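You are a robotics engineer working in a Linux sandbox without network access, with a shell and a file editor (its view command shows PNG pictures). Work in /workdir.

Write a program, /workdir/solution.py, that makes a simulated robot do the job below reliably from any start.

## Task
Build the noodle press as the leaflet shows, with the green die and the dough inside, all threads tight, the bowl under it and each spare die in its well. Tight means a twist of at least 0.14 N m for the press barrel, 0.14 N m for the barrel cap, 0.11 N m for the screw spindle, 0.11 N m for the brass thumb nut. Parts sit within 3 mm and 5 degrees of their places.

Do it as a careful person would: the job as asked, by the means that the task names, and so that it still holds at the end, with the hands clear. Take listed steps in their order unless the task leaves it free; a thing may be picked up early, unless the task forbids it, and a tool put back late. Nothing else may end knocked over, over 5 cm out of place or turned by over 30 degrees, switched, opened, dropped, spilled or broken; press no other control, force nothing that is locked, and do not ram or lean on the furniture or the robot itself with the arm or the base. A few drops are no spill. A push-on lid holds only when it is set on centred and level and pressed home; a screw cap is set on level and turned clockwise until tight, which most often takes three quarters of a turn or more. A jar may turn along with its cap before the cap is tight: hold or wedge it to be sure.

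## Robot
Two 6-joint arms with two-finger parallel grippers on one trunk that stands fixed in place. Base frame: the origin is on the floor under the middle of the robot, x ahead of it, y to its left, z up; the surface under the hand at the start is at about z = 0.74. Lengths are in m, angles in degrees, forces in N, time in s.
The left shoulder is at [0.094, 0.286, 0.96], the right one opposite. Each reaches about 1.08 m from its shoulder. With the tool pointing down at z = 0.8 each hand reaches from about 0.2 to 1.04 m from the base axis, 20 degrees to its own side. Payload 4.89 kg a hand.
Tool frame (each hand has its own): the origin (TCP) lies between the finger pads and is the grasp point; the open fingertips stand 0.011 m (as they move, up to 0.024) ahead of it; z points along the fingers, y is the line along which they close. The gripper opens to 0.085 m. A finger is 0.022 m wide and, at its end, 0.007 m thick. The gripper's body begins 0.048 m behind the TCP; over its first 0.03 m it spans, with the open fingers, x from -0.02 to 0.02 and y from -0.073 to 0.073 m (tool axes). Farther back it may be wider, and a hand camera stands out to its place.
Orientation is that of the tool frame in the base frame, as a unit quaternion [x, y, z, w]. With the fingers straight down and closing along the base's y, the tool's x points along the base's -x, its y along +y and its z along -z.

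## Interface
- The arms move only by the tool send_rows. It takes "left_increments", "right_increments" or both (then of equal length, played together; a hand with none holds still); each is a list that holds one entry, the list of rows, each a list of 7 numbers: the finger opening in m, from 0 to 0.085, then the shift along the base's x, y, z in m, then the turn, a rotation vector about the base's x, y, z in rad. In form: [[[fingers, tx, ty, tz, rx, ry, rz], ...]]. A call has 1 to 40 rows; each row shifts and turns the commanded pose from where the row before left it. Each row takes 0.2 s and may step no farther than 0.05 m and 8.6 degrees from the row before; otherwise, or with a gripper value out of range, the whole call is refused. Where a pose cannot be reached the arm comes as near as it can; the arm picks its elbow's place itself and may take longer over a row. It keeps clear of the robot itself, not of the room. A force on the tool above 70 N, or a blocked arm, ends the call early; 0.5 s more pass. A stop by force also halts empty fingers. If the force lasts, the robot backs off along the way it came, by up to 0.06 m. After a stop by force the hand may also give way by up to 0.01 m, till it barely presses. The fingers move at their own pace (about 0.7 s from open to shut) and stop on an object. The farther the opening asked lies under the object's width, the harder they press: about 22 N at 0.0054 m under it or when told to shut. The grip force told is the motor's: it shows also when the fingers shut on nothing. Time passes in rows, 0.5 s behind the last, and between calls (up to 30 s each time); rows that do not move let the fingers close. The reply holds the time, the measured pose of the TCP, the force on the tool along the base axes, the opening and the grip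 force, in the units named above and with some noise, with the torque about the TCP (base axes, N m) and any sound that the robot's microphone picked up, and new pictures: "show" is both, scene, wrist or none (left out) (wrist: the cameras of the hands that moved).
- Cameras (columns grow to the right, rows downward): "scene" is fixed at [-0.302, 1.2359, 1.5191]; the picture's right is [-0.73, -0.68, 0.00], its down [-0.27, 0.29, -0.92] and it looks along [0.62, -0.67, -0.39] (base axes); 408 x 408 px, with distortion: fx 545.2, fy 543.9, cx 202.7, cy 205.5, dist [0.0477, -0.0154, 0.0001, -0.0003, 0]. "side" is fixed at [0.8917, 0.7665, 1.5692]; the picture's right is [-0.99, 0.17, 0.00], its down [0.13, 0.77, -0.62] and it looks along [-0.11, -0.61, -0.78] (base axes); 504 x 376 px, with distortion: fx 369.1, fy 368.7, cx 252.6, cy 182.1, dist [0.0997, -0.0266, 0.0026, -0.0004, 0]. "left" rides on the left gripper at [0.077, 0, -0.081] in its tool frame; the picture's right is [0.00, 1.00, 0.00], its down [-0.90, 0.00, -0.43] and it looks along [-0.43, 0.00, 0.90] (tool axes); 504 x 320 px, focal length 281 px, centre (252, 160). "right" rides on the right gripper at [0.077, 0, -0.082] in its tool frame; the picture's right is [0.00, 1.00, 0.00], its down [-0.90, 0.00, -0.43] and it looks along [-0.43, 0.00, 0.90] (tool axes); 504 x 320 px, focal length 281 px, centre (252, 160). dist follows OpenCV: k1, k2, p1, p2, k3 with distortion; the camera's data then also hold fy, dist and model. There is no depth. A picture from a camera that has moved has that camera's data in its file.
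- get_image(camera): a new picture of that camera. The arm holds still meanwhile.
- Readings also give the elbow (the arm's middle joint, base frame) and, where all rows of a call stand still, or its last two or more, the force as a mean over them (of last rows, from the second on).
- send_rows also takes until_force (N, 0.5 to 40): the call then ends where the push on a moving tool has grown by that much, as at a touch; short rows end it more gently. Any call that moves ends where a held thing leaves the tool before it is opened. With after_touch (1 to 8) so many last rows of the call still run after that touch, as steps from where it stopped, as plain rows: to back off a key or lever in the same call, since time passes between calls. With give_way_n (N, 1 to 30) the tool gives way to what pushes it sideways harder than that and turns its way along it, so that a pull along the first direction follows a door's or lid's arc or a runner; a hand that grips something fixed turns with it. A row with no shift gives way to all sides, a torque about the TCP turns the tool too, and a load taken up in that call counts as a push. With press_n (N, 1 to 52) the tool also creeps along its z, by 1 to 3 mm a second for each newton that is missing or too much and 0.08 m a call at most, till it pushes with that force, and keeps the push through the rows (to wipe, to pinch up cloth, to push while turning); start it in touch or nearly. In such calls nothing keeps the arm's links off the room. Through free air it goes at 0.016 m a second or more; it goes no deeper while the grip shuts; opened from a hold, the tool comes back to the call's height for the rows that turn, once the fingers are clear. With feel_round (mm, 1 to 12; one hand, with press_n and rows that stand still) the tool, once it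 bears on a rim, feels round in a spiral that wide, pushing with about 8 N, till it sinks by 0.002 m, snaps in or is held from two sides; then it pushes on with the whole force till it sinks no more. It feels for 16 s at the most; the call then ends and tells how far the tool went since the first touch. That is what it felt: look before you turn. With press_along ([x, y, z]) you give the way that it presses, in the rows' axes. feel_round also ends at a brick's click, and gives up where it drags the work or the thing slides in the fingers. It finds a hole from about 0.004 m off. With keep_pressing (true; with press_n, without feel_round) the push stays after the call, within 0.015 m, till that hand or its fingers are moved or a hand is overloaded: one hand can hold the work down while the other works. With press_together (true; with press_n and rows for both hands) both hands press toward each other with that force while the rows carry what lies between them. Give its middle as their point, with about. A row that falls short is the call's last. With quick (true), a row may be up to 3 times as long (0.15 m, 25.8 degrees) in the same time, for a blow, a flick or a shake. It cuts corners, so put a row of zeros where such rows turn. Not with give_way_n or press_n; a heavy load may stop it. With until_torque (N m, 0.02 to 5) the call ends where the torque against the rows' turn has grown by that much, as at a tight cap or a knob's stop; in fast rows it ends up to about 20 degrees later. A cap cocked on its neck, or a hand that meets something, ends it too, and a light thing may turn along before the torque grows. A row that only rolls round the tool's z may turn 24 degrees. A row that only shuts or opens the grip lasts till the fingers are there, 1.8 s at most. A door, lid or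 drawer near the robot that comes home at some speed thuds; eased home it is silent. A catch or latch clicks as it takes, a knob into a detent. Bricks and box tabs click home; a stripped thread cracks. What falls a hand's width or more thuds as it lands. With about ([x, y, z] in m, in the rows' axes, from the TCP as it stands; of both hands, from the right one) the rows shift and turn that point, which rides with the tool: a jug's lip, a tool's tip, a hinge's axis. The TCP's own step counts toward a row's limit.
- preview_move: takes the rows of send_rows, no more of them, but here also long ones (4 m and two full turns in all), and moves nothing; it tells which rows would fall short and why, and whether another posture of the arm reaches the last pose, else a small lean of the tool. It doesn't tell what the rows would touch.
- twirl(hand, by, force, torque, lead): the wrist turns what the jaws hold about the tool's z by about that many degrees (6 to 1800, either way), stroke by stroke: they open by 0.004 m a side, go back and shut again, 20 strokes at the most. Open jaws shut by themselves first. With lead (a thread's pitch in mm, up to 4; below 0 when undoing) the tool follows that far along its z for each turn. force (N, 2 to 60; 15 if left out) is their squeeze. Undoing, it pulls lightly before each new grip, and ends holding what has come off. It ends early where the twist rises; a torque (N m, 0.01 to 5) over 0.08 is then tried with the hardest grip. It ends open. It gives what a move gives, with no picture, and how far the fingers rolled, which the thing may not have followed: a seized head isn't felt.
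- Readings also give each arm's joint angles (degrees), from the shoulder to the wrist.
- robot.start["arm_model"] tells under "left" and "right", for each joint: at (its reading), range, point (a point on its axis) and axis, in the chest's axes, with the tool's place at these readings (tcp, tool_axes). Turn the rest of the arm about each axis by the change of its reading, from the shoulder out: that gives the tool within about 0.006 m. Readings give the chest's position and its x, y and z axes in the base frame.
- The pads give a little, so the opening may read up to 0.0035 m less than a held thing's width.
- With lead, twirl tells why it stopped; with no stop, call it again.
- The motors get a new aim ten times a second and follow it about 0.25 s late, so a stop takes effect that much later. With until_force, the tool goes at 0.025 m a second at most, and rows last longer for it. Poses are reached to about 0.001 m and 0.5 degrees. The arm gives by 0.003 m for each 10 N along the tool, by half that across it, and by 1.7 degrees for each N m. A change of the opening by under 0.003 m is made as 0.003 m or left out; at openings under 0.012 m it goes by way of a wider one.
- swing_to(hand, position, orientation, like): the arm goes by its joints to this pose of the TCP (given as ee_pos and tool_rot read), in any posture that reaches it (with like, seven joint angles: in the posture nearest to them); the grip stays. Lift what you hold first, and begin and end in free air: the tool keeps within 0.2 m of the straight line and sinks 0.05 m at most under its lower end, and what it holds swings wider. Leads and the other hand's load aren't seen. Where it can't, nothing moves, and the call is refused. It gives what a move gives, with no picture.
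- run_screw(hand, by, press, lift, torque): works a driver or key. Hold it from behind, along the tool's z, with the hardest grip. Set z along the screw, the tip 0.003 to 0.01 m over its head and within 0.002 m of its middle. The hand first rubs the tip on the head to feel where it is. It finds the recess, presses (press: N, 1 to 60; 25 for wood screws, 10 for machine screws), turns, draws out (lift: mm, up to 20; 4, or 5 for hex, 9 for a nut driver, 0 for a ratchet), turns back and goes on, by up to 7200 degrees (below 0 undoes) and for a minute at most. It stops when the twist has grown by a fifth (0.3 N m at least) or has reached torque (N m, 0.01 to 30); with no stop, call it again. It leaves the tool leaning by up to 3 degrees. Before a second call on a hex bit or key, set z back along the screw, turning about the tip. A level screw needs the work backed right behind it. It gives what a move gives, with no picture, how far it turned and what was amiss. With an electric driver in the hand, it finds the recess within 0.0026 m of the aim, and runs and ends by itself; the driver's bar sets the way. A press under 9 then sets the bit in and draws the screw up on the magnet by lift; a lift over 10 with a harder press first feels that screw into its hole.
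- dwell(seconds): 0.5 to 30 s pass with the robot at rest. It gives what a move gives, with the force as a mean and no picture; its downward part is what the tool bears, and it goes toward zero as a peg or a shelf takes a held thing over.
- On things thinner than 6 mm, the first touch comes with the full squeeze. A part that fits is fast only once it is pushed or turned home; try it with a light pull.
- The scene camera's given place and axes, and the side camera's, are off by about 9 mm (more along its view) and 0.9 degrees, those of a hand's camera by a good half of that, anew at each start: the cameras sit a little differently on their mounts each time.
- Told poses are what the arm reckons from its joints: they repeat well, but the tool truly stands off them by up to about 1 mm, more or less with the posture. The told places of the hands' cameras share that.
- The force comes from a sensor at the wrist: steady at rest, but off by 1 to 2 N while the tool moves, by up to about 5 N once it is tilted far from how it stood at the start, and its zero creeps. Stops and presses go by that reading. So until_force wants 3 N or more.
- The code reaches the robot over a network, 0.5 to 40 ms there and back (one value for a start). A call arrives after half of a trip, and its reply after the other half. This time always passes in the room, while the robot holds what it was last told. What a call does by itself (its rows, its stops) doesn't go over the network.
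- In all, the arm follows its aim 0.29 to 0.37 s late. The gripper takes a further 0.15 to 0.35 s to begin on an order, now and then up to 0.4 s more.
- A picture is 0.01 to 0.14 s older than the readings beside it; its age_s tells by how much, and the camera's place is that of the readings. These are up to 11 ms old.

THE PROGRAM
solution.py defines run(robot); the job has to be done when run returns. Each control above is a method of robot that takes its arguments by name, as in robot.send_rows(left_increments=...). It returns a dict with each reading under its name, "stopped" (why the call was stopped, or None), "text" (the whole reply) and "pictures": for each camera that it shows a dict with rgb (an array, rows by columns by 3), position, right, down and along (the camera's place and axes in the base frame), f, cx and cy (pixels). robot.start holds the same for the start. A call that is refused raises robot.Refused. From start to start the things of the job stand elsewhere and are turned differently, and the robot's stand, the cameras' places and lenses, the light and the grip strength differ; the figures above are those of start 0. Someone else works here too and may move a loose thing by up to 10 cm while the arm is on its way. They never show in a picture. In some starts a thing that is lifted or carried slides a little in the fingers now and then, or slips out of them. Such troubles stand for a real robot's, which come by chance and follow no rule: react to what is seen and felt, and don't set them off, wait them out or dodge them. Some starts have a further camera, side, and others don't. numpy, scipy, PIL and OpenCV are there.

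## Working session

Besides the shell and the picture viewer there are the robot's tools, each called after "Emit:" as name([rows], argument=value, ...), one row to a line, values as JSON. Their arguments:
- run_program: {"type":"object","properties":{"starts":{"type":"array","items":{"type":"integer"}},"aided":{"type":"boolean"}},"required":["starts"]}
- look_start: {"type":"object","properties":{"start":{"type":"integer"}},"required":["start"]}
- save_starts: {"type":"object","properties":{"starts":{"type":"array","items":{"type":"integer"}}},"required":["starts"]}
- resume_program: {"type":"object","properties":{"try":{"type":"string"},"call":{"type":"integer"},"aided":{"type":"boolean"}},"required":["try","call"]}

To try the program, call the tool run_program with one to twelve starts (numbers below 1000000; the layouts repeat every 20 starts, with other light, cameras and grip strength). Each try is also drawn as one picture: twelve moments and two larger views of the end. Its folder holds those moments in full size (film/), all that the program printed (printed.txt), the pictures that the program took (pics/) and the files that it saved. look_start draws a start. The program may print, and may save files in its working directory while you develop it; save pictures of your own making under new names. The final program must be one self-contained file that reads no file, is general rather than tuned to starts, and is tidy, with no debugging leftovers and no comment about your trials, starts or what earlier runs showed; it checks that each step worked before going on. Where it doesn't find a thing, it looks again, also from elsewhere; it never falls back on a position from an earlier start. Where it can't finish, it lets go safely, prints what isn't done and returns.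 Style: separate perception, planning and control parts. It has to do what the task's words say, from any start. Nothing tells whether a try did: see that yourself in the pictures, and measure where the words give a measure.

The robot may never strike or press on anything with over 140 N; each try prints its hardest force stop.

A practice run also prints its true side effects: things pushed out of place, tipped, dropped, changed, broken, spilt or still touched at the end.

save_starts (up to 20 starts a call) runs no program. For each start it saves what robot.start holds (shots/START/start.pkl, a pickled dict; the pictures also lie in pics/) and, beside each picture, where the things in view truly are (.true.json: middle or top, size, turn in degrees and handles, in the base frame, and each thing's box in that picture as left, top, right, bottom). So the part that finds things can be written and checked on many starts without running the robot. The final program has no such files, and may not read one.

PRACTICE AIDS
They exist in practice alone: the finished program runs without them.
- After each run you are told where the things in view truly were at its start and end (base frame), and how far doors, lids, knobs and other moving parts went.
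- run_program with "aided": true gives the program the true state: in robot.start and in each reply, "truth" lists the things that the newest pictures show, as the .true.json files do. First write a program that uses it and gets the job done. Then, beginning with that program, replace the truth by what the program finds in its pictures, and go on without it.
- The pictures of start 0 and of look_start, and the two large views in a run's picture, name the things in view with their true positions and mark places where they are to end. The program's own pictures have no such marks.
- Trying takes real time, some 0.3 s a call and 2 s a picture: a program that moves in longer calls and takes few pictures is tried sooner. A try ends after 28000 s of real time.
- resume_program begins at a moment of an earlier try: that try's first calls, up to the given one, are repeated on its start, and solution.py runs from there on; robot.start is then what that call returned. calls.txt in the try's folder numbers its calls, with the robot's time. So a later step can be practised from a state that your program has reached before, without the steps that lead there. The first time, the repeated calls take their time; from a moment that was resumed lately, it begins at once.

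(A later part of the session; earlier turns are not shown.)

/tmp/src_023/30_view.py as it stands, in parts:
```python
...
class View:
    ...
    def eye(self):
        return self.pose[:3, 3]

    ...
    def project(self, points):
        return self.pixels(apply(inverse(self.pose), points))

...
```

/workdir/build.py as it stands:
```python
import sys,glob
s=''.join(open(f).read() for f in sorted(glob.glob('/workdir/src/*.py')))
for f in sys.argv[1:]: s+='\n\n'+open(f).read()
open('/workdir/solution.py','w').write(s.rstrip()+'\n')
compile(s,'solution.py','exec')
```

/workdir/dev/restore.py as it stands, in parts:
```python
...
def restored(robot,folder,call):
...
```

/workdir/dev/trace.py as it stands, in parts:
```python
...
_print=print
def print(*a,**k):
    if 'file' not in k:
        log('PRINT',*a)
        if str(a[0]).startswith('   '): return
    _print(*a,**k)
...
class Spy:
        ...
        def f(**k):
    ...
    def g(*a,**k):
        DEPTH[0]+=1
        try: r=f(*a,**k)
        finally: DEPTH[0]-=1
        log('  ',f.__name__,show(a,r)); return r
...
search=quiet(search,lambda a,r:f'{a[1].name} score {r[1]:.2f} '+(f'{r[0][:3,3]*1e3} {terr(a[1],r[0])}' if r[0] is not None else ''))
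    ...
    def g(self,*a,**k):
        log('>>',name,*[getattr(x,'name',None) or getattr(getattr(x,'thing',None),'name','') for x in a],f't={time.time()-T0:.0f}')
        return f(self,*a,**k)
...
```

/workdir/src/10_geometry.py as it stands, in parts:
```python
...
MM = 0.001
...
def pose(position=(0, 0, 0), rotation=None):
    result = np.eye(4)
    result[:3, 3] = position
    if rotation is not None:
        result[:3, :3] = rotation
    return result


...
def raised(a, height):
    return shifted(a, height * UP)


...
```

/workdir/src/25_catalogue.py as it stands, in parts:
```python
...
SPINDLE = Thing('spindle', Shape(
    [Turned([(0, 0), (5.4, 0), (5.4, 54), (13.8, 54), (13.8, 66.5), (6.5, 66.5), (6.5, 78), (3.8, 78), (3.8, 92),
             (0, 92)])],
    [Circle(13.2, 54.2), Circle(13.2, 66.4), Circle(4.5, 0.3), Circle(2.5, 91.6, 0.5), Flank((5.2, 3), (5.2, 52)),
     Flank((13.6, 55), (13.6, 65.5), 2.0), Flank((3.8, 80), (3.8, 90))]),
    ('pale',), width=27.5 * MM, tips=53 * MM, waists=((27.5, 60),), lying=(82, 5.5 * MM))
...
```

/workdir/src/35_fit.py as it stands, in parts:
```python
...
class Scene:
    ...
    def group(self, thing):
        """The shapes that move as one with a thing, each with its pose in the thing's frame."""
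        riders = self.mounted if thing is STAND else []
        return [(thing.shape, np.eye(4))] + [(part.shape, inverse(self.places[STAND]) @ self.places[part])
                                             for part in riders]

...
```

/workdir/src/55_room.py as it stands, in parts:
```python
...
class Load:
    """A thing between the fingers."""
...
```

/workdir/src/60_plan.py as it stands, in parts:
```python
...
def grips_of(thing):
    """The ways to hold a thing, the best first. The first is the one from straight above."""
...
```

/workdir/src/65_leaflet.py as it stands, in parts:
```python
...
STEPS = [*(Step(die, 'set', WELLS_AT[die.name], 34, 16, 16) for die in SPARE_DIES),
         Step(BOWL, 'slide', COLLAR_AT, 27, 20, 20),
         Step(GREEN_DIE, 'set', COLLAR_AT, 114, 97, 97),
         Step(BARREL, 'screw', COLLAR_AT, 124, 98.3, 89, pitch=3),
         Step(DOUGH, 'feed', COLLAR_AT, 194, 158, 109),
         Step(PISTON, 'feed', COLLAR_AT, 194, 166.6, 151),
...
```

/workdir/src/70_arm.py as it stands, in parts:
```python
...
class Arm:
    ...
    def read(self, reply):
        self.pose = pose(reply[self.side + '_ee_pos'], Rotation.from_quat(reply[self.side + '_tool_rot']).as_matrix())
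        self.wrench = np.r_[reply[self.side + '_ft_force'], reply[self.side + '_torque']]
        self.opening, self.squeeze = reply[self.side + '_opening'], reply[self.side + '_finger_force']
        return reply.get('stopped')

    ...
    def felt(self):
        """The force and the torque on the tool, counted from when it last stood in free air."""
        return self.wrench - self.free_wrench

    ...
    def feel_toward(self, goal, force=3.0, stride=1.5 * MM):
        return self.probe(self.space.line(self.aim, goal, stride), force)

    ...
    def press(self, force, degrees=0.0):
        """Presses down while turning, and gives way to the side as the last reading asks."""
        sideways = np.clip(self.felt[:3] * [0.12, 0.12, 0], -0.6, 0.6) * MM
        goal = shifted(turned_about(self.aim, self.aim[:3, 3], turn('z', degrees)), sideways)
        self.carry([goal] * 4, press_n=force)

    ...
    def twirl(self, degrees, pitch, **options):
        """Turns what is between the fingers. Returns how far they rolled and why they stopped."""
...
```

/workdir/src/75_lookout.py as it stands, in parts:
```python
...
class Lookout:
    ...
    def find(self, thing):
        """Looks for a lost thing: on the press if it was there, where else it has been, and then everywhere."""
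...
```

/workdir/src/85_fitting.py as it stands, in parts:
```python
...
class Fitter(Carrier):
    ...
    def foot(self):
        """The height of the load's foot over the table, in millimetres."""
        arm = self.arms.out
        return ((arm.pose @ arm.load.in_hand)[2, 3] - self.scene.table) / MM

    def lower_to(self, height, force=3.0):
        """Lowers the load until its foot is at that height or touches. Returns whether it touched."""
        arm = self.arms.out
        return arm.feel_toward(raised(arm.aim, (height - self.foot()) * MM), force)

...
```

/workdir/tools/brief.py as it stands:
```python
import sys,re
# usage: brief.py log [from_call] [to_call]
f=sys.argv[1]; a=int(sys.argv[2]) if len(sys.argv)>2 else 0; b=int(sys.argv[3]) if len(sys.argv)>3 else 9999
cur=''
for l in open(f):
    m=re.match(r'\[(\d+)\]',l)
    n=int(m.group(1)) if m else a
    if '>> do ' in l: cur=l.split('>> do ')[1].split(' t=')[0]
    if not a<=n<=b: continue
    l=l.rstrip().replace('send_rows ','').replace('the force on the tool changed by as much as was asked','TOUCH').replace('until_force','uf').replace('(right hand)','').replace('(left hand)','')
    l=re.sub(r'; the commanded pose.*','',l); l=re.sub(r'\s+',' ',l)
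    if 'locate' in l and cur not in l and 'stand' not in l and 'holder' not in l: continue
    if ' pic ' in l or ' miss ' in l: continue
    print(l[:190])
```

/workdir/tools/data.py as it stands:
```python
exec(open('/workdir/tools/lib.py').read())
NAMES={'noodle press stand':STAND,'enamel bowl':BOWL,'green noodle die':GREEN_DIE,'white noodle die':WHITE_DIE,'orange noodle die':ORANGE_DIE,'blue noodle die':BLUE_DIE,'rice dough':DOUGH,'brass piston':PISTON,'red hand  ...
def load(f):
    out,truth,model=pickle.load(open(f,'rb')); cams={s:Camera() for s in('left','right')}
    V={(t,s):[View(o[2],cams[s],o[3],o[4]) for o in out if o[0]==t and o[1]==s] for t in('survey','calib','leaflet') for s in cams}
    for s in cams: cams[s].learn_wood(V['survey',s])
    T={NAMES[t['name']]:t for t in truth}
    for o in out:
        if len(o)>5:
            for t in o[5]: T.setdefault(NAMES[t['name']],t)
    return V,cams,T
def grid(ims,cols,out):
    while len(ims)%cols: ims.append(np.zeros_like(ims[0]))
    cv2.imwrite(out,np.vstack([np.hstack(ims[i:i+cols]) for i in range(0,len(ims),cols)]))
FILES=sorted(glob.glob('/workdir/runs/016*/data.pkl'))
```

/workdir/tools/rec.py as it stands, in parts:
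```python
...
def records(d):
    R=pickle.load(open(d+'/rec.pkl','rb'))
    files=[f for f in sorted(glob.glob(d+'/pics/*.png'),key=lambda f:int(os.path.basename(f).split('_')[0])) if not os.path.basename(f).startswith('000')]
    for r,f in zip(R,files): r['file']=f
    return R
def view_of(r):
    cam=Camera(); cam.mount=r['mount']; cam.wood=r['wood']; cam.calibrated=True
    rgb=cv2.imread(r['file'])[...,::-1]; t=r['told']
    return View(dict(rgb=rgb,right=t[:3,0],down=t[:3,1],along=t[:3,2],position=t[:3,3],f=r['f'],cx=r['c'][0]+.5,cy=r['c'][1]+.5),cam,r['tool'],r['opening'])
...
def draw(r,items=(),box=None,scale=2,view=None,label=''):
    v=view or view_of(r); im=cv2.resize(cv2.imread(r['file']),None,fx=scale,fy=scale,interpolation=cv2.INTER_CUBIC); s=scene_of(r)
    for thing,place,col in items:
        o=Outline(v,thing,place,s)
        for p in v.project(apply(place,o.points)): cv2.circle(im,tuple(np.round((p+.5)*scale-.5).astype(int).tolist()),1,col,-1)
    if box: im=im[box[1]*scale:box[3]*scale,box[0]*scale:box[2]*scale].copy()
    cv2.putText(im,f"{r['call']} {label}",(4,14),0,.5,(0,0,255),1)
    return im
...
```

```bash
cd /workdir && cat > /tmp/a.py <<'EOF'
exec(open('/workdir/tools/rec.py').read())
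R=records('/workdir/runs/028_start144')
ims=[]
for c in (105,109,116,120):
    r=next(r for r in R if r['call']>=c)
    im=cv2.imread(r['file']); v=view_of(r)
    t=r['truth'].get('white die'); p=v.project(np.array([t['centre']]))[0].astype(int) if t else (252,160)
    x,y=np.clip(p[0],70,434),np.clip(p[1],70,250)
    ims.append(cv2.resize(im[y-70:y+70,x-70:x+70],None,fx=2.5,fy=2.5,interpolation=cv2.INTER_CUBIC)); print(r['call'],t and t['tilt'])
grid(ims,4,'/tmp/g.png')
EOF
python3 /tmp/a.py; python3 tools/brief.py runs/028_start141/log.txt 288 330 | cut -c1-200
```

```text
105 0
109 0
116 180
120 180
[288] twirl right {'hand': 'right', 'by': 360, 'force': 20, 'lead': 4.0, 'torque': 0.26} 0 [676. 96.3 271.6] F [-0.3 0.2 0.6] open 0.0 22.4 the jaws are shut, and hold nothing fingers rolled
[289] twirl right {'hand': 'right', 'by': 360, 'force': 20, 'lead': 4.0, 'torque': 0.26} 0 [676. 96.3 271.6] F [-0.3 0. 0.6] open 0.0 22.1 the jaws are shut, and hold nothing fingers rolled:
[290] twirl right {'hand': 'right', 'by': 360, 'force': 20, 'lead': 4.0, 'torque': 0.26} 0 [676. 96.3 271.6] F [0. 0.1 0.5] open 0.0 21.7 the jaws are shut, and hold nothing fingers rolled: 
[291] twirl right {'hand': 'right', 'by': 360, 'force': 20, 'lead': 4.0, 'torque': 0.26} 0 [676. 96.3 271.6] F [-0.2 -0.1 0.7] open 0.0 22.0 the jaws are shut, and hold nothing fingers rolle
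[292] twirl right {'hand': 'right', 'by': 360, 'force': 20, 'lead': 4.0, 'torque': 0.26} 0 [676. 96.3 271.6] F [-0.1 -0.1 0.5] open 0.0 21.6 the jaws are shut, and hold nothing fingers rolle
[293] twirl right {'hand': 'right', 'by': 360, 'force': 20, 'lead': 4.0, 'torque': 0.26} 0 [676. 96.3 271.6] F [-0.2 0.1 0.6] open 0.0 22.4 the jaws are shut, and hold nothing fingers rolled
[294] twirl right {'hand': 'right', 'by': 360, 'force': 20, 'lead': 4.0, 'torque': 0.26} 0 [676. 96.3 271.7] F [-0.2 0.1 0.7] open 0.0 22.2 the jaws are shut, and hold nothing fingers rolled
[295] right {} 5 [676.1 96.7 291.5] F [-0.1 0.3 0.5] open 0.0 22.1
[295] >> sees_home spindle t=971
[296] locate stand sup 0.77 seen 0.37 moved [-0.2 -0.3 -0. ] 0.0° err[-0.4 0. -0.2] tilt 0/0
[296] locate spindle sup 0.28 seen 0.66 moved [-0.6 -1. 0.9] 0.0° err[241.3 239. 214.7] tilt 0/82
[297] right {} 26 [ 350.2 -550.1 300.2] F [-0.2 -0.3 0.7] open 0.0 22.9
[298] left {} 20 [677.9 93.4 317. ] F [-0.7 0.2 0.5] open 72.4 0.0
[299] locate stand sup 0.78 seen 0.47 moved [-0.4 -0.8 -0. ] 0.0° err[-0.8 -0.8 -0.2] tilt 0/0
[299] locate spindle sup 0.28 seen 0.93 moved [ -1. 1.1 -13.7] 0.0° err[240.4 240.3 200.1] tilt 0/82
[300] left {} 22 [672.8 98.2 317.6] F [-0.3 -0.2 0.5] open 72.4 0.1
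[301] locate stand sup 0.72 seen 0.35 moved [-0.1 0.2 0. ] 0.0° err[-0.9 -0.5 -0.2] tilt 0/0
[301] locate spindle sup 0.27 seen 0.93 moved [ 0.5 -0.8 -13.2] 0.0° err[241.9 238.7 200.6] tilt 0/82
[302] left {} 37 [669.8 91.9 317.9] F [-0.4 0.2 0. ] open 72.4 0.1
[303] locate stand sup 0.78 seen 0.47 moved [-0. -0.6 0. ] 0.0° err[-1. -1.1 -0.2] tilt 0/0
[303] locate spindle sup 0.29 seen 0.99 moved [1. 0.6 7.1] 0.0° err[242.3 239.5 221. ] tilt 0/82
[303] PRINT Trouble: the spindle is not fast in its place
[303] >> recover t=991
[303] >> do spindle t=991
[303] >> find spindle t=991
[303] >> sees_home spindle t=991
[304] locate stand sup 0.78 seen 0.48 moved [0. 0. 0.] 0.0° err[-0.9 -1. -0.1] tilt 0/0
[304] locate spindle sup 0.31 seen 1.00 moved [1. 0.7 7.2] 0.0° err[242.3 239.6 221.1] tilt 0/82
[305] left {} 22 [677.4 93. 316.7] F [-0.4 0.2 0.5] open 72.4 0.1
[306] locate stand sup 0.79 seen 0.47 moved [ 0.4 -0.2 -0. ] 0.1° err[-0.5 -1.3 -0.1] tilt 0/0
[306] locate spindle sup 0.23 seen 0.93 moved [ -1. 1.2 -13.2] 0.0° err[240.7 239.9 200.6] tilt 0/82
[307] left {} 22 [673.4 97.5 317.1] F [0.4 0.2 0.4] open 72.4 0.0
[308] locate stand sup 0.73 seen 0.35 moved [-0.4 0.8 0. ] 0.1° err[-1. -0.4 -0.1] tilt 0/0
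[308] locate spindle sup 0.25 seen 0.93 moved [ 0.5 -1. -12.5] 0.0° err[241.8 238.6 201.4] tilt 0/82
[309] left {} 37 [670. 92.1 317.5] F [-0.7 0.2 -0.3] open 72.4 0.1
[310] locate stand sup 0.77 seen 0.48 moved [-0. -0.6 0. ] 0.0° err[-1. -1. -0.1] tilt 0/0
[310] locate spindle sup 0.28 seen 0.99 moved [1. 0.5 7.2] 0.0° err[242.2 239.5 221.1] tilt 0/82
[311] left {} 22 [707.1 85. 253.6] F [-0.3 0. 0.6] open 72.4 0.1
[312] search spindle score 0.32 [ 451.7 -191. 745.5] err[14.8 -0.8 -1.1] tilt 82/82
[313] left {} 24 [666.1 129.2 253.8] F [ 0.3 -0.6 0.9] open 72.4 0.1
[314] search spindle score 0.58 [ 397.8 -176.9 745.5] err[-1.5 -0.2 -1.1] tilt 82/82
[315] left {} 20 [349.9 549.7 300.4] F [-0.2 0.1 -0.1] open 72.4 0.0
[316] right {} 18 [ 475.8 -100.4 73.8] F [-0.6 3.2 1.5] open 39.9 0.1
[317] locate spindle holder sup 0.87 seen 0.82 moved [-0.9 1. -0. ] 1.8° err[-0.6 1.4 0.7] tilt 0/0
[317] locate spindle sup 0.63 seen 1.00 moved [ 0.9 1.9 -0. ] 0.4° err[-0.6 1.7 -1.1] tilt 82/82
[317] >> take spindle t=1039
[318] right {} 5 [ 463.5 -112.4 50.4] F [-0.4 3.9 1.8] open 39.9 0.1
[319] right {'uf': 5.0} 10 [ 449.6 -125.9 26.8] F [0.1 3.6 1.5] open 39.9 0.0
[320] right {} 5 [ 449.7 -125.9 26.9] F [-0.2 4. 1.3] open 27.5 33.8
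[322] right {'uf': 7.0} 7 [ 450.2 -126. 47.2] F [-0.3 3.6 0.2] open 27.5 34.1
[322] >> put_down t=1046
[322] >> hover_over t=1046
[323] right {} 28 [ 525. -192.7 145.2] F [ 1.8 -3.2 -1.7] open 27.5 33.4
[324] right {'uf': 8.0} 2 [ 524.4 -192.9 113.5] F [ 1.5 -3. -1.7] open 27.5 33.6
[325] right {} 2 [ 524.5 -192.9 113.6] F [ 1.4 -3. -1.6] open 27.5 33.2
[326] locate spindle holder sup 0.80 seen 0.96 moved [-2.3 -0.7 -0. ] 2.0° err[-1.9 -0.3 0.7] tilt 0/0
[326] imprint 0 L0 0.43
[327] right {} 4 [ 522. -193.8 113.6] F [ 1.6 -2.9 -2. ] open 27.5 33.5
[328] right {'uf': 3.0} 28 [ 522.5 -193.4 102.5] F [ 1.5 -2.7 -2. ] open 27.5 33.7 stopped in row 11 : TOUCH
[329] right {'press_n': 5, 'feel_round': 4, 'press_along': [0, 0, -1]} 3 [ 522.1 -192.5 78.7] F [ 1.3 -4.8 2.9] T 0.33 open 27.2 33.7 the right tool went since the first touch: [-0.0003, 0.0
[330] right {'uf': 3.0} 5 [ 521.8 -192.5 78.7] F [ 2.2 -2.8 0.7] open 27.2 33.8 stopped in row 4 : TOUCH
[330] >> let_go t=1080
```

View /tmp/g.png

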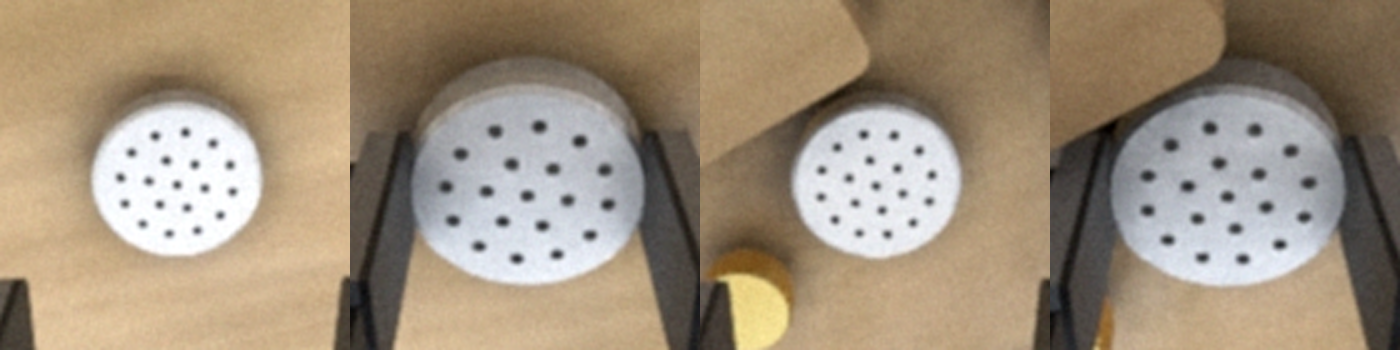

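```bash
cd /workdir && python3 tools/brief.py runs/028_start141/log.txt 255 284 | cut -c1-220; grep -n "^\[27[5-9]\] twirl\|^\[28[0-2]\] twirl" runs/028_start141/log.txt | cut -c1-400 | head -3
```

```text
[255] right {} 5 [ 534.5 -188.7 112.4] F [ 0.2 -0.2 0.9] open 39.3 0.1
[256] right {'uf': 5.0} 10 [ 534.8 -188.7 82.6] F [ 0.1 -0.3 1. ] open 39.3 0.1
[257] right {} 5 [ 534.8 -188.7 82.6] F [ 0. -0.2 1.1] open 26.9 33.2
[259] right {'uf': 7.0} 7 [ 534.8 -188.8 101.9] F [ 0. 0. -0.8] open 26.9 33.8
[259] >> hover_over t=892
[260] right {} 24 [673.9 94.7 294.8] F [-0.3 -0.1 -0.4] open 26.9 33.6
[261] right {'uf': 8.0} 2 [673.5 93.3 283.9] F [ 0. -0.1 -0.5] open 26.9 33.2
[262] right {} 2 [673.6 93.3 283.9] F [ 0.2 -0.1 -0.5] open 26.9 33.9
[263] locate stand sup 0.77 seen 0.46 moved [ 0.4 1.3 -0. ] 0.0° err[-0.2 0.3 -0.2] tilt 0/0
[263] imprint 0 L0 0.75
[264] right {} 2 [673.9 95.5 283.6] F [-0.1 0.2 -0.3] open 26.9 33.9
[265] right {'uf': 3.0} 14 [673.9 94.8 270.8] F [-1.1 -2.3 -3.9] open 26.9 33.9 stopped in row 12 : TOUCH
[266] twirl right {'hand': 'right', 'by': 1362, 'force': 20, 'lead': 4.0, 'torque': 0.26} 0 [676. 96.3 271.6] F [-0.2 -0.2 0.8] open 0.0 22.6 the grip shut on nothing heard: thud, thud finge
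[267] twirl right {'hand': 'right', 'by': 1222, 'force': 20, 'lead': 4.0, 'torque': 0.26} 0 [676. 96.3 271.6] F [-0.3 0. 0.5] open 0.0 21.7 the jaws are shut, and hold nothing fingers rolled
[268] twirl right {'hand': 'right', 'by': 1162, 'force': 20, 'lead': 4.0, 'torque': 0.26} 0 [676. 96.3 271.7] F [-0.1 0.1 0.7] open 0.0 22.2 the jaws are shut, and hold nothing fingers rolle
[269] twirl right {'hand': 'right', 'by': 1102, 'force': 20, 'lead': 4.0, 'torque': 0.26} 0 [676. 96.3 271.6] F [-0.2 0. 0.4] open 0.0 22.2 the jaws are shut, and hold nothing fingers rolled
[270] twirl right {'hand': 'right', 'by': 1042, 'force': 20, 'lead': 4.0, 'torque': 0.26} 0 [676. 96.3 271.6] F [-0.4 0. 0.6] open 0.0 22.4 the jaws are shut, and hold nothing fingers rolled
[271] twirl right {'hand': 'right', 'by': 982, 'force': 20, 'lead': 4.0, 'torque': 0.26} 0 [676. 96.3 271.6] F [ 0. -0.1 0.4] open 0.0 23.2 the jaws are shut, and hold nothing fingers rolled
[272] twirl right {'hand': 'right', 'by': 922, 'force': 20, 'lead': 4.0, 'torque': 0.26} 0 [676. 96.3 271.6] F [-0.2 -0.1 0.5] open 0.0 22.3 the jaws are shut, and hold nothing fingers rolle
[273] twirl right {'hand': 'right', 'by': 862, 'force': 20, 'lead': 4.0, 'torque': 0.26} 0 [676. 96.3 271.6] F [-0.1 -0.1 0.3] open 0.0 22.3 the jaws are shut, and hold nothing fingers rolle
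[274] twirl right {'hand': 'right', 'by': 802, 'force': 20, 'lead': 4.0, 'torque': 0.26} 0 [676. 96.3 271.6] F [-0.2 -0.2 0.5] open 0.0 22.3 the jaws are shut, and hold nothing fingers rolle
[275] twirl right {'hand': 'right', 'by': 742, 'force': 20, 'lead': 4.0, 'torque': 0.26} 0 [676. 96.3 271.7] F [-0.3 0. 0.7] open 0.0 22.3 the jaws are shut, and hold nothing fingers rolled:
[276] twirl right {'hand': 'right', 'by': 682, 'force': 20, 'lead': 4.0, 'torque': 0.26} 0 [676. 96.3 271.6] F [-0.3 0. 0.8] open 0.0 22.6 the jaws are shut, and hold nothing fingers rolled:
[277] twirl right {'hand': 'right', 'by': 622, 'force': 20, 'lead': 4.0, 'torque': 0.26} 0 [676. 96.3 271.6] F [0. 0. 0.5] open 0.0 22.3 the jaws are shut, and hold nothing fingers rolled: 0
[278] twirl right {'hand': 'right', 'by': 562, 'force': 20, 'lead': 4.0, 'torque': 0.26} 0 [676. 96.3 271.6] F [-0.1 0. 0.4] open 0.0 21.8 the jaws are shut, and hold nothing fingers rolled:
[279] twirl right {'hand': 'right', 'by': 502, 'force': 20, 'lead': 4.0, 'torque': 0.26} 0 [676. 96.3 271.6] F [-0.3 0.1 0.7] open 0.0 22.6 the jaws are shut, and hold nothing fingers rolled
[280] twirl right {'hand': 'right', 'by': 442, 'force': 20, 'lead': 4.0, 'torque': 0.26} 0 [676. 96.3 271.6] F [-0.4 0.1 0.5] open 0.0 22.9 the jaws are shut, and hold nothing fingers rolled
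[281] twirl right {'hand': 'right', 'by': 382, 'force': 20, 'lead': 4.0, 'torque': 0.26} 0 [676. 96.3 271.6] F [-0.4 0. 0.6] open 0.0 22.2 the jaws are shut, and hold nothing fingers rolled:
[282] twirl right {'hand': 'right', 'by': 360, 'force': 20, 'lead': 4.0, 'torque': 0.26} 0 [676. 96.3 271.6] F [-0.2 0. 0.4] open 0.0 22.9 the jaws are shut, and hold nothing fingers rolled:
[283] twirl right {'hand': 'right', 'by': 360, 'force': 20, 'lead': 4.0, 'torque': 0.26} 0 [676. 96.3 271.6] F [-0.2 0. 0.3] open 0.0 22.6 the jaws are shut, and hold nothing fingers rolled:
[284] twirl right {'hand': 'right', 'by': 360, 'force': 20, 'lead': 4.0, 'torque': 0.26} 0 [676. 96.3 271.6] F [-0.3 0.1 0.5] open 0.0 22.8 the jaws are shut, and hold nothing fingers rolled
524:[275] twirl right {'hand': 'right', 'by': 742, 'force': 20, 'lead': 4.0, 'torque': 0.26} 0 [676.   96.3 271.7] F [-0.3  0.   0.7] open 0.0 22.3 the jaws are shut, and hold nothing fingers rolled: 0.0 strokes: 0
525:[276] twirl right {'hand': 'right', 'by': 682, 'force': 20, 'lead': 4.0, 'torque': 0.26} 0 [676.   96.3 271.6] F [-0.3  0.   0.8] open 0.0 22.6 the jaws are shut, and hold nothing fingers rolled: 0.0 strokes: 0
526:[277] twirl right {'hand': 'right', 'by': 622, 'force': 20, 'lead': 4.0, 'torque': 0.26} 0 [676.   96.3 271.6] F [0.  0.  0.5] open 0.0 22.3 the jaws are shut, and hold nothing fingers rolled: 0.0 strokes: 0
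```

```bash
cd /workdir && python3 tools/brief.py runs/028_start149/log.txt 168 186 | cut -c1-200; echo ...; python3 tools/brief.py runs/028_start149/log.txt 305 330 | cut -c1-200
```

```text
[168] left {} 5 [947.9 92. 34.6] F [ 0.7 -1.3 1.2] open 44.4 29.1
[170] left {'uf': 7.0} 7 [947.9 92.1 54.7] F [ 0.6 -1. -3.9] open 44.4 29.2
[170] >> put_down t=421
[170] >> hover_over t=421
[171] left {} 33 [744.1 126.9 112.3] F [ 2.2 -0.7 -2.8] open 44.4 28.7
[172] left {'uf': 8.0} 2 [748.6 124.4 83.1] F [ 2.2 -0.7 -2.2] open 44.4 29.0
[173] left {} 2 [748.6 124.5 83.1] F [ 2.3 -0.6 -2.4] open 44.4 28.9
[174] imprint 0 L0 0.59
[175] left {} 2 [747.5 124.9 82.4] F [ 2.3 -1.1 -2.5] open 44.4 28.3
[176] left {'uf': 3.0} 21 [748.1 124.2 57.4] F [ 2.4 -0.7 -2.5] open 44.4 28.5 stopped in row 21 : TOUCH
[176] >> let_go t=446
[177] left {} 5 [748.1 124.2 57.3] F [ 2.2 -0.5 0.7] open 56.0 0.0
[178] left {} 5 [765. 134.8 72.5] F [ 2.2 -0.8 0.3] open 56.0 0.0
[178] PRINT Trouble: the left arm has no clear way
[178] >> recover t=452
[179] left {'uf': 7.0} 7 [767.5 136.7 75.6] F [ 1.8 -1.2 -0.2] open 56.0 0.0
[179] >> do barrel t=455
[180] left {} 21 [728. 113.3 134.9] F [0.7 0.2 1.3] open 56.0 0.1
[181] left {} 2 [740.3 119.6 143.6] F [ 0.2 -0.1 0.2] open 56.0 0.0
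[182] locate barrel sup 0.68 seen 1.00 moved [-1.3 -0.1 -0. ] 0.0° err[-1.3 -0.6 -0. ] tilt 0/0
[182] >> take barrel t=463
[183] left {} 5 [738.8 120.2 114.6] F [ 0.5 -0.1 1. ] open 56.0 0.1
[184] left {'uf': 5.0} 10 [738.8 118.5 84. ] F [0.5 0. 1.6] open 56.0 0.0
[185] left {} 5 [739. 118.6 84.1] F [ 0.7 -0.7 1.1] open 44.4 29.0
...
[305] locate stand sup 0.73 seen 0.37 moved [-0.2 0.2 -0. ] 0.1° err[-0.7 0.3 -0.2] tilt 0/0
[305] locate spindle sup 0.70 seen 0.94 moved [-0.3 -0.5 1. ] 0.0° err[-0.6 -0.2 0.8] tilt 0/0
[305] >> do wheel t=1071
[306] right {} 21 [ 625.8 -456.7 85.7] F [-0.4 -0.1 0.6] open 44.8 0.0
[307] locate wheel sup 0.79 seen 0.97 moved [-0.2 0.1 -0. ] 0.0° err[ 0.2 -0.1 0. ] tilt 0/0
[307] >> take wheel t=1075
[308] right {} 6 [ 625. -456.9 55.4] F [-0.1 0. 0.3] open 44.8 0.0
[309] right {'uf': 5.0} 10 [ 625.1 -457. 25.5] F [-0.4 -0.6 0.3] open 44.8 0.0
[310] right {} 5 [ 625. -457. 25.6] F [-0.4 -0.5 0. ] open 32.8 28.9
[312] right {'uf': 7.0} 7 [ 625.1 -457.1 45.5] F [ 0. 0.1 -1.4] open 32.8 28.4
[312] >> hover_over t=1082
[313] right {} 32 [ 635. -434.8 323.5] F [-0.4 0.3 0.6] open 0.0 22.5 stopped in row 14 : the held thing left the tool
[313] PRINT Trouble: the wheel left the fingers
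[313] >> recover t=1085
[314] right {} 5 [ 634.7 -434.7 323.5] F [-1. -0.4 0.3] open 43.5 0.0
[314] >> do wheel t=1087
[314] >> find wheel t=1087
[315] right {} 11 [ 658. -467.7 253.4] F [-0.9 -0.5 0.7] open 43.3 0.1
[316] search wheel score 0.73 [ 625.1 -458.6 740.1] err[ 0.1 -0.6 0.1] tilt 0/0
[317] right {} 11 [ 625.6 -458.6 86.1] F [-0.2 0.1 0.1] open 43.3 0.1
[318] locate wheel sup 0.78 seen 0.96 moved [-0.1 -0.2 -0. ] 0.2° err[ 0. -0.8 0.1] tilt 0/0
[318] >> take wheel t=1092
[319] right {} 6 [ 624.8 -458.7 55.3] F [-0.1 -0.5 0.7] open 43.3 0.1
[320] right {'uf': 5.0} 10 [ 624.8 -458.6 25.5] F [-0.4 -0.2 0.1] open 43.3 0.1
[321] right {} 5 [ 624.8 -458.5 25.5] F [ 0. -0.5 0.3] open 32.8 28.6
[323] right {'uf': 7.0} 7 [ 624.9 -458.5 45.4] F [-0.1 0.1 -1.4] open 32.8 28.4
[323] >> hover_over t=1098
[324] right {} 32 [ 624.4 -458.6 210.9] F [-0.1 0. -0.3] open 0.0 16.9 stopped in row 8 : the held thing left the tool
[324] PRINT Trouble: the wheel left the fingers
[324] >> recover t=1100
[325] right {} 5 [ 624.5 -458.9 210.8] F [-0.3 0.1 -0.4] open 43.5 0.1
[325] >> do wheel t=1101
[325] >> find wheel t=1101
[326] right {} 10 [ 657.6 -469.5 253.6] F [-0.8 -0.8 0.1] open 43.5 0.0
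[327] search wheel score 0.73 [ 627.8 -455.3 740. ] err[-0.2 -0.3 0. ] tilt 0/0
[328] right {} 12 [ 628.5 -455.2 85.7] F [-0.3 0.3 0.5] open 43.5 0.0
[329] locate wheel sup 0.78 seen 0.96 moved [-0.1 0.3 -0. ] 0.3° err[-0.3 -0. 0. ] tilt 0/0
[329] >> take wheel t=1106
[330] right {} 6 [ 627.5 -455. 55.3] F [0.1 0.1 0.3] open 43.5 0.1
```

```bash
cd /workdir && grep -n "^\[26[56]\]" runs/028_start141/log.txt | cut -c1-420; for f in runs/023_start13*/log.txt runs/028_start14*/log.txt; do python3 - "$f" <<'EOF'
import sys,re
L=open(sys.argv[1]).read().split('\n')
for i,l in enumerate(L):
    if 'twirl' in l and "'lead': 4.0" in l and 'twirl' not in L[i-1]:
        p=re.sub(r'\s+',' ',L[i-1]); q=re.sub(r'\s+',' ',l)
        loc=[x for x in L[i-12:i] if 'locate stand' in x][-1:] 
        print(sys.argv[1][5:17],p[p.find('['):][:5],p[p.find('} '):][2:70],'|',q[q.find('} 0')+4:][:32],q[q.find('fingers rolled'):][:40], loc and re.search(r'err\[.*?\]',loc[0]).group(0))
EOF
done
```

```text
514:[265] send_rows right {'until_force': 3.0} 14 [673.9  94.8 270.8] F [-1.1 -2.3 -3.9] open 26.9 33.9 stopped in row 12 (right hand): the force on the tool changed by as much as was asked; the commanded pose now lies on the row's line, as far along as 
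515:[266] twirl right {'hand': 'right', 'by': 1362, 'force': 20, 'lead': 4.0, 'torque': 0.26} 0 [676.   96.3 271.6] F [-0.2 -0.2  0.8] open 0.0 22.6 the grip shut on nothing heard: thud, thud fingers rolled: 140.0 strokes: 2
023_start130 [278] 14 [700.5 43.9 271.1] F [-0.6 0. 0.6] open 27.5 39.8 stopped in row  | [699.2 43.1 257.8] F [ 0. -0.3 - fingers rolled: 1050.0 strokes: 7 err[ 0.5 -0.5 -0.2]
023_start131 [240] 15 [692.5 -72.5 269.5] F [ 0.9 -1.5 -1. ] open 26.9 37.8 stopped in  | [692. -72.6 258.1] F [-1.1 0.6 0 fingers rolled: 1040.0 strokes: 7 err[ 0.1  1.  -0.1]
023_start132 [284] 15 [715.8 -56. 269.6] F [-0.4 0.2 -1.6] open 26.8 41.4 stopped in ro | [715.8 -55.3 259.2] F [-0.6 0. 0 fingers rolled: 1040.0 strokes: 7 err[-0.5 -0.3  0.2]
023_start133 [307] 15 [700.6 -9.7 269.8] F [ 0.5 1.1 -2.1] open 26.8 35.1 stopped in ro | [699.2 -10. 258. ] F [ 1.1 0.2 - fingers rolled: 1030.0 strokes: 7 err[ 0.1 -0.5  0.4]
023_start134 [248] 15 [768.6 -84.1 269.5] F [ 0.1 -0.9 0. ] open 26.9 28.5 stopped in r | [769.4 -83.5 258.9] F [ 0.5 -1.3 fingers rolled: 1040.0 strokes: 7 err[-1.5  0.8 -0. ]
023_start135 [254] 14 [809.8 -21.7 269.5] F [-1.6 -2.7 -0.2] open 26.9 34.6 stopped in  | [809.2 -21.7 259.1] F [ 0.4 -0.9 fingers rolled: 1030.0 strokes: 7 err[-0.9  1.   0.1]
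023_start136 [271] 14 [770.7 -34.4 269.9] F [1.5 0.7 0.4] open 26.9 39.1 stopped in row | [770.3 -34.5 258.5] F [ 1.3 0.3  fingers rolled: 1030.0 strokes: 7 err[-0.3 -1.   0.2]
023_start137 [279] 14 [800.1 49.6 269.7] F [ 1.3 0.3 -3. ] open 28.0 37.0 stopped in ro | [800.2 49.9 260. ] F [ 0.5 -0.4  fingers rolled: 1040.0 strokes: 7 err[ 0.  -0.8  0.2]
023_start138 [273] 15 [ 761. -104.4 270. ] F [ 2.4 1.8 -2.2] open 27.2 29.7 stopped in  | [ 761.2 -104.1 259.7] F [ 0.4 0. fingers rolled: 1040.0 strokes: 7 err[-0.1 -1.  -0. ]
023_start139 [257] 14 [742.9 19.1 270. ] F [-0.7 0. 0.3] open 27.1 21.7 stopped in row  | [743.3 19. 259.5] F [0.4 0.7 0.7 fingers rolled: 1020.0 strokes: 7 err[ 0.5  0.7 -0.2]
028_start141 [265] 14 [673.9 94.8 270.8] F [-1.1 -2.3 -3.9] open 26.9 33.9 stopped in r | [676. 96.3 271.6] F [-0.2 -0.2 0 fingers rolled: 140.0 strokes: 2 err[-0.2  0.3 -0.2]
028_start141 [347] 15 [673.9 94.7 270.2] F [-0.2 -2. 1. ] open 27.2 33.8 stopped in row | [673.9 94.5 258.7] F [-0.2 0.5 0 fingers rolled: 1040.0 strokes: 7 err[-0.4  0.1 -0.2]
028_start142 [304] 15 [825.7 64.9 270.8] F [-1.2 -0.5 -3.1] open 28.0 33.8 stopped in r | [825.7 65.2 260.7] F [-0.5 -0.2  fingers rolled: 1040.0 strokes: 7 err[-0.   0.4 -0.2]
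028_start143 [300] 15 [670.2 -56.8 269.9] F [ 0.4 -1.6 0.9] open 26.9 26.7 stopped in r | [669.1 -56.5 259.2] F [-1.4 -0.1 fingers rolled: 1030.0 strokes: 7 err[0.9 0.1 0.2]
028_start145 [282] 15 [762.2 125.2 269.3] F [-1.2 -1.4 -0.1] open 28.0 30.4 stopped in  | [762.4 124.5 259.2] F [0.9 0.4 0 fingers rolled: 1030.0 strokes: 7 err[-0.3  1.  -0. ]
028_start146 [279] 15 [723. 18. 270.2] F [-0.5 0.1 -0.1] open 27.3 42.7 stopped in row  | [722. 17.7 258.9] F [ 0.1 -0.2 0 fingers rolled: 1030.0 strokes: 7 err[ 0.3 -0.2 -0. ]
028_start147 [320] 14 [662.1 -69.6 270.2] F [ 0.8 -0.2 -2. ] open 27.2 28.2 stopped in  | [662.7 -69.5 258.5] F [ 0.7 -0.5 fingers rolled: 1030.0 strokes: 7 err[-0.8 -0.1 -0. ]
028_start148 [281] 15 [780.2 37.8 269.7] F [-0.5 -0.9 -2.7] open 27.0 40.6 stopped in r | [780. 37.8 258.8] F [0.5 0. 0.3] fingers rolled: 1030.0 strokes: 7 err[-0.3 -0.3  0.1]
028_start149 [301] 14 [787.4 -86.5 270. ] F [-0.7 0. 0.2] open 27.2 28.8 stopped in row | [786.7 -86.3 259.9] F [-0.2 -0.5 fingers rolled: 1040.0 strokes: 7 err[-0.6  0.1 -0.2]
```

```bash
cd /workdir && cat > /tmp/a.py <<'EOF'
exec(open('/workdir/tools/rec.py').read())
R=records('/workdir/runs/028_start141')
ims=[]
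for c in (254,258,263,296):
    r=next(r for r in R if r['call']>=c)
    ims.append(draw(r,scale=1,label='')); t=r['truth'].get('spindle'); print(r['call'],t and (t['centre'],t['tilt']), r['load'] and (r['tool']@r['load'][1])[:3,3], r['truth'].get('cap',{}).get('centre'))
grid(ims,2,'/tmp/g.png')
EOF
python3 /tmp/a.py; grep -n "^26[4-6]" runs/028_start141/calls.txt | cut -c1-300; ls runs/028_start141/film
```

```text
254 ([0.535, -0.189, 0.791], 0) None [0.674, 0.095, 0.923]
258 ([0.535, -0.189, 0.791], 0) None [0.674, 0.095, 0.923]
263 ([0.674, 0.093, 0.992], 0) [0.674 0.093 0.947] [0.674, 0.095, 0.923]
296 ([0.432, -0.145, 0.753], 82) None [0.674, 0.095, 0.923]
264:264 726.1 s send_rows
265:265 728.9 s send_rows
266:266 750.5 s twirl
00_0s.png
01_38s.png
02_71s.png
03_111s.png
04_171s.png
05_216s.png
06_313s.png
07_451s.png
08_673s.png
09_931s.png
10_1082s.png
11_1320s.png
```

View /tmp/g.png

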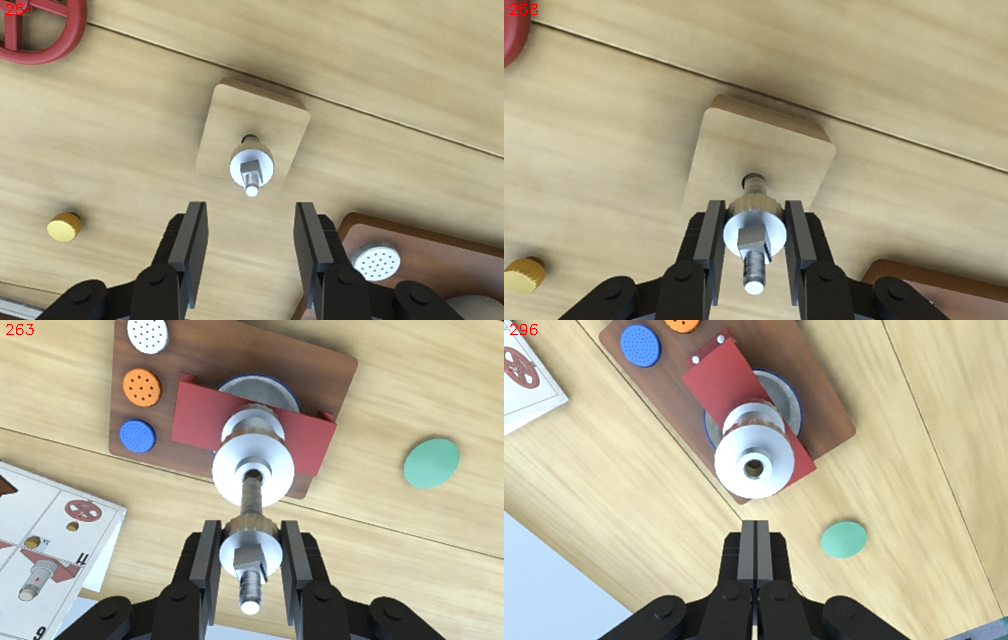

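```bash
cd /workdir && cat dev/e13.py; cat > dev/e14.py <<'EOF'
def experiment(robot):
    job=restored(robot,'028_start141',264); f=job.fitter; arm=job.arms.out
    R=pickle.load(open('/workdir/runs/028_start141/rec.pkl','rb')); r=[q for q in R if q['call']==263][0]
    arm.load=Load(SPINDLE,r['load'][1],np.eye(4),None); arm.grip=grips_of(SPINDLE)[0]; arm.jaws=0.0
    step=STEPS[9]
    def say(t): _print(t,f'foot {f.foot():.2f}',(arm.pose[:3,3]*1e3).round(1),arm.felt.round(2))
    say('start')
    f.lower_to(step.touch-4); say('touch')
    for i in range(2):
        arm.read(robot.dwell(seconds=1)); say('dwell')
    arm.press(4); say('press')
    low=arm.aim
    t=arm.feel_toward(raised(arm.aim,4*MM),5.0,1*MM); say(f'pull0 {t}')
    f.lower_to(step.touch-4); say('touch')
    arm.press(4); say('press')
    arm.press(4,-30); say('turn30')
    t=arm.feel_toward(raised(arm.aim,4*MM),6.0,1*MM); say(f'pull1 {t}')
    arm.press(4); say('press')
    arm.press(4,-30); say('turn60')
    t=arm.feel_toward(raised(arm.aim,4*MM),6.0,1*MM); say(f'pull2 {t}')
    arm.press(4); say('press')
    _print(arm.twirl(1362,4,torque=.26))
EOF
python3 build.py dev/trace.py dev/restore.py dev/e14.py
```

```text
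def experiment(robot):
    job=restored(robot,'023_start135',258); f=job.fitter; step=STEPS[-2]; rng=np.random.default_rng(1)
    fetch=f.fetch; off=[None]
    def shaky(step):
        tools=fetch(step); arm=job.arms.out
        arm.glide(shifted(turned_about(arm.aim,arm.aim[:3,3],turn('z',rng.uniform(-45,10))),[*off[0]*MM,0]),within=.8*MM); return tools
    f.fetch=shaky
    for k in range(12):
        off[0]=heading(45+k*135)[:2]*1.5; c=CALLS[0]
        try:
            f.key(step); ok=job.lookout.sees_home(step); _print(k,off[0],'ok',ok,TRUTH[WHEEL]['centre'],TRUTH[WHEEL]['tilt'],TRUTH[SPINDLE]['yaw'] if SPINDLE in TRUTH else '',CALLS[0]-c)
            spot=f.planner.free_spots(WHEEL,np.array([.6,-.2,.74]))[0]
            leg=f.approach(WHEEL,[table_berth(pose(spot,turn('z',a))) for a in (0,30,60)]); f.take(WHEEL,leg); f.put_down(leg.berth)
            job.scene.places[SPINDLE]
        except Mishap as m:
            _print(k,off[0],'MISHAP',m); f.recover(); f.free_hands()
```

Emit:
resume_program(try="028_start141", call=264, aided=true)

```text
start 141: the program ran to its end; ended at 814 s after 14 calls; force stops 0; side effects: none; picture: runs/029_start141/film.png
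truly, at the start (base frame, m): noodle press stand middle [0.675, 0.059, 0.79], turned -89.0 degrees; enamel bowl middle [0.469, 0.354, 0.762], turned -32.0 degrees; green noodle die middle [0.85, 0.006, 0.746], turned 102.0 degrees; white noodle die middle [0.467, 0.045, 0.746], turned 79.0 degrees; orange noodle die middle [0.477, -0.068, 0.746], turned 121.0 degrees; blue noodle die middle [0.618, -0.228, 0.746], turned -34.0 degrees; rice dough middle [0.801, 0.236, 0.761], turned -177.0 degrees; brass piston middle [0.513, 0.116, 0.754], turned 2.0 degrees; red hand wheel middle [0.489, -0.37, 0.746], turned -1.0 degrees; press barrel middle [0.82, 0.339, 0.767], turned -147.0 degrees; barrel cap middle [0.377, 0.075, 0.754], turned -69.0 degrees; screw spindle middle [0.342, -0.126, 0.752], turned 101.0 degrees; brass thumb nut middle [0.675, -0.328, 0.749], turned 18.0 degrees; spindle holder middle [0.535, -0.19, 0.755], turned -90.0 degrees; green saucer middle [0.67, 0.35, 0.743], turned -90.0 degrees
truly, at the end (base frame, m): noodle press stand middle [0.675, 0.06, 0.79], turned -89.0 degrees; enamel bowl middle [0.675, 0.095, 0.782], turned -18.0 degrees; green noodle die middle [0.675, 0.095, 0.843], turned 105.0 degrees; white noodle die middle [0.617, -0.039, 0.762], turned 125.0 degrees; orange noodle die middle [0.677, -0.039, 0.762], turned 153.0 degrees; blue noodle die middle [0.737, -0.037, 0.762], turned -33.0 degrees; rice dough middle [0.675, 0.096, 0.87], turned -179.0 degrees; brass piston middle [0.675, 0.095, 0.905], turned 1.0 degrees; red hand wheel middle [0.489, -0.37, 0.746], turned -1.0 degrees; press barrel middle [0.674, 0.095, 0.875], turned 62.0 degrees; barrel cap middle [0.674, 0.095, 0.923], turned -69.0 degrees; screw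 spindle middle [0.674, 0.095, 0.968], turned 72.0 degrees; brass thumb nut middle [0.675, -0.328, 0.749], turned 18.0 degrees; green saucer middle [0.67, 0.35, 0.743], turned -90.0 degrees; spindle holder middle [0.535, -0.19, 0.755], turned -90.0 degrees
start foot 206.48 [ 673.8   95.4 1023.4] [0. 0. 0. 0. 0. 0.]
touch foot 195.78 [ 674.2   95.3 1012.7] [ 0.3 -1.1  0.7 -0.  -0.   0. ]
dwell foot 195.88 [ 674.1   95.3 1012.8] [-0.1 -1.4  0.4 -0.  -0.1  0. ]
dwell foot 195.98 [ 674.1   95.4 1012.9] [ 0.  -1.2  0.7 -0.  -0.   0. ]
press foot 193.78 [ 674.    94.6 1010.7] [-0.8 -2.7 -2.1 -0.1 -0.   0. ]
pull0 False foot 198.18 [ 673.8   95.4 1015.1] [ 0.  -0.2 -0.5  0.   0.   0. ]
touch foot 193.88 [ 674.    95.1 1010.8] [-0.1 -0.5  1.5  0.  -0.1  0. ]
press foot 193.88 [ 673.9   95.  1010.8] [ 0.  -0.5  3.7  0.  -0.   0. ]
turn30 foot 193.68 [ 673.8   94.7 1010.6] [ 0.4 -0.8  3.3  0.1  0.   0. ]
pull1 True foot 193.68 [ 673.9   94.6 1010.6] [-0.4 -0.7 -0.3  0.   0.1  0. ]
press foot 193.68 [ 673.8   94.6 1010.6] [ 0.4 -0.5  3.5  0.1  0.1  0. ]
turn60 foot 193.38 [ 673.8   94.8 1010.3] [ 0.3 -0.3  3.7  0.   0.  -0. ]
pull2 True foot 193.38 [ 673.9   94.8 1010.3] [-0.6 -0.4 -0.3  0.   0.  -0. ]
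press foot 193.38 [ 673.8   94.8 1010.3] [ 0.2 -0.1  3.5  0.   0.  -0. ]
(980.0, '')
calls 278 s 853
```

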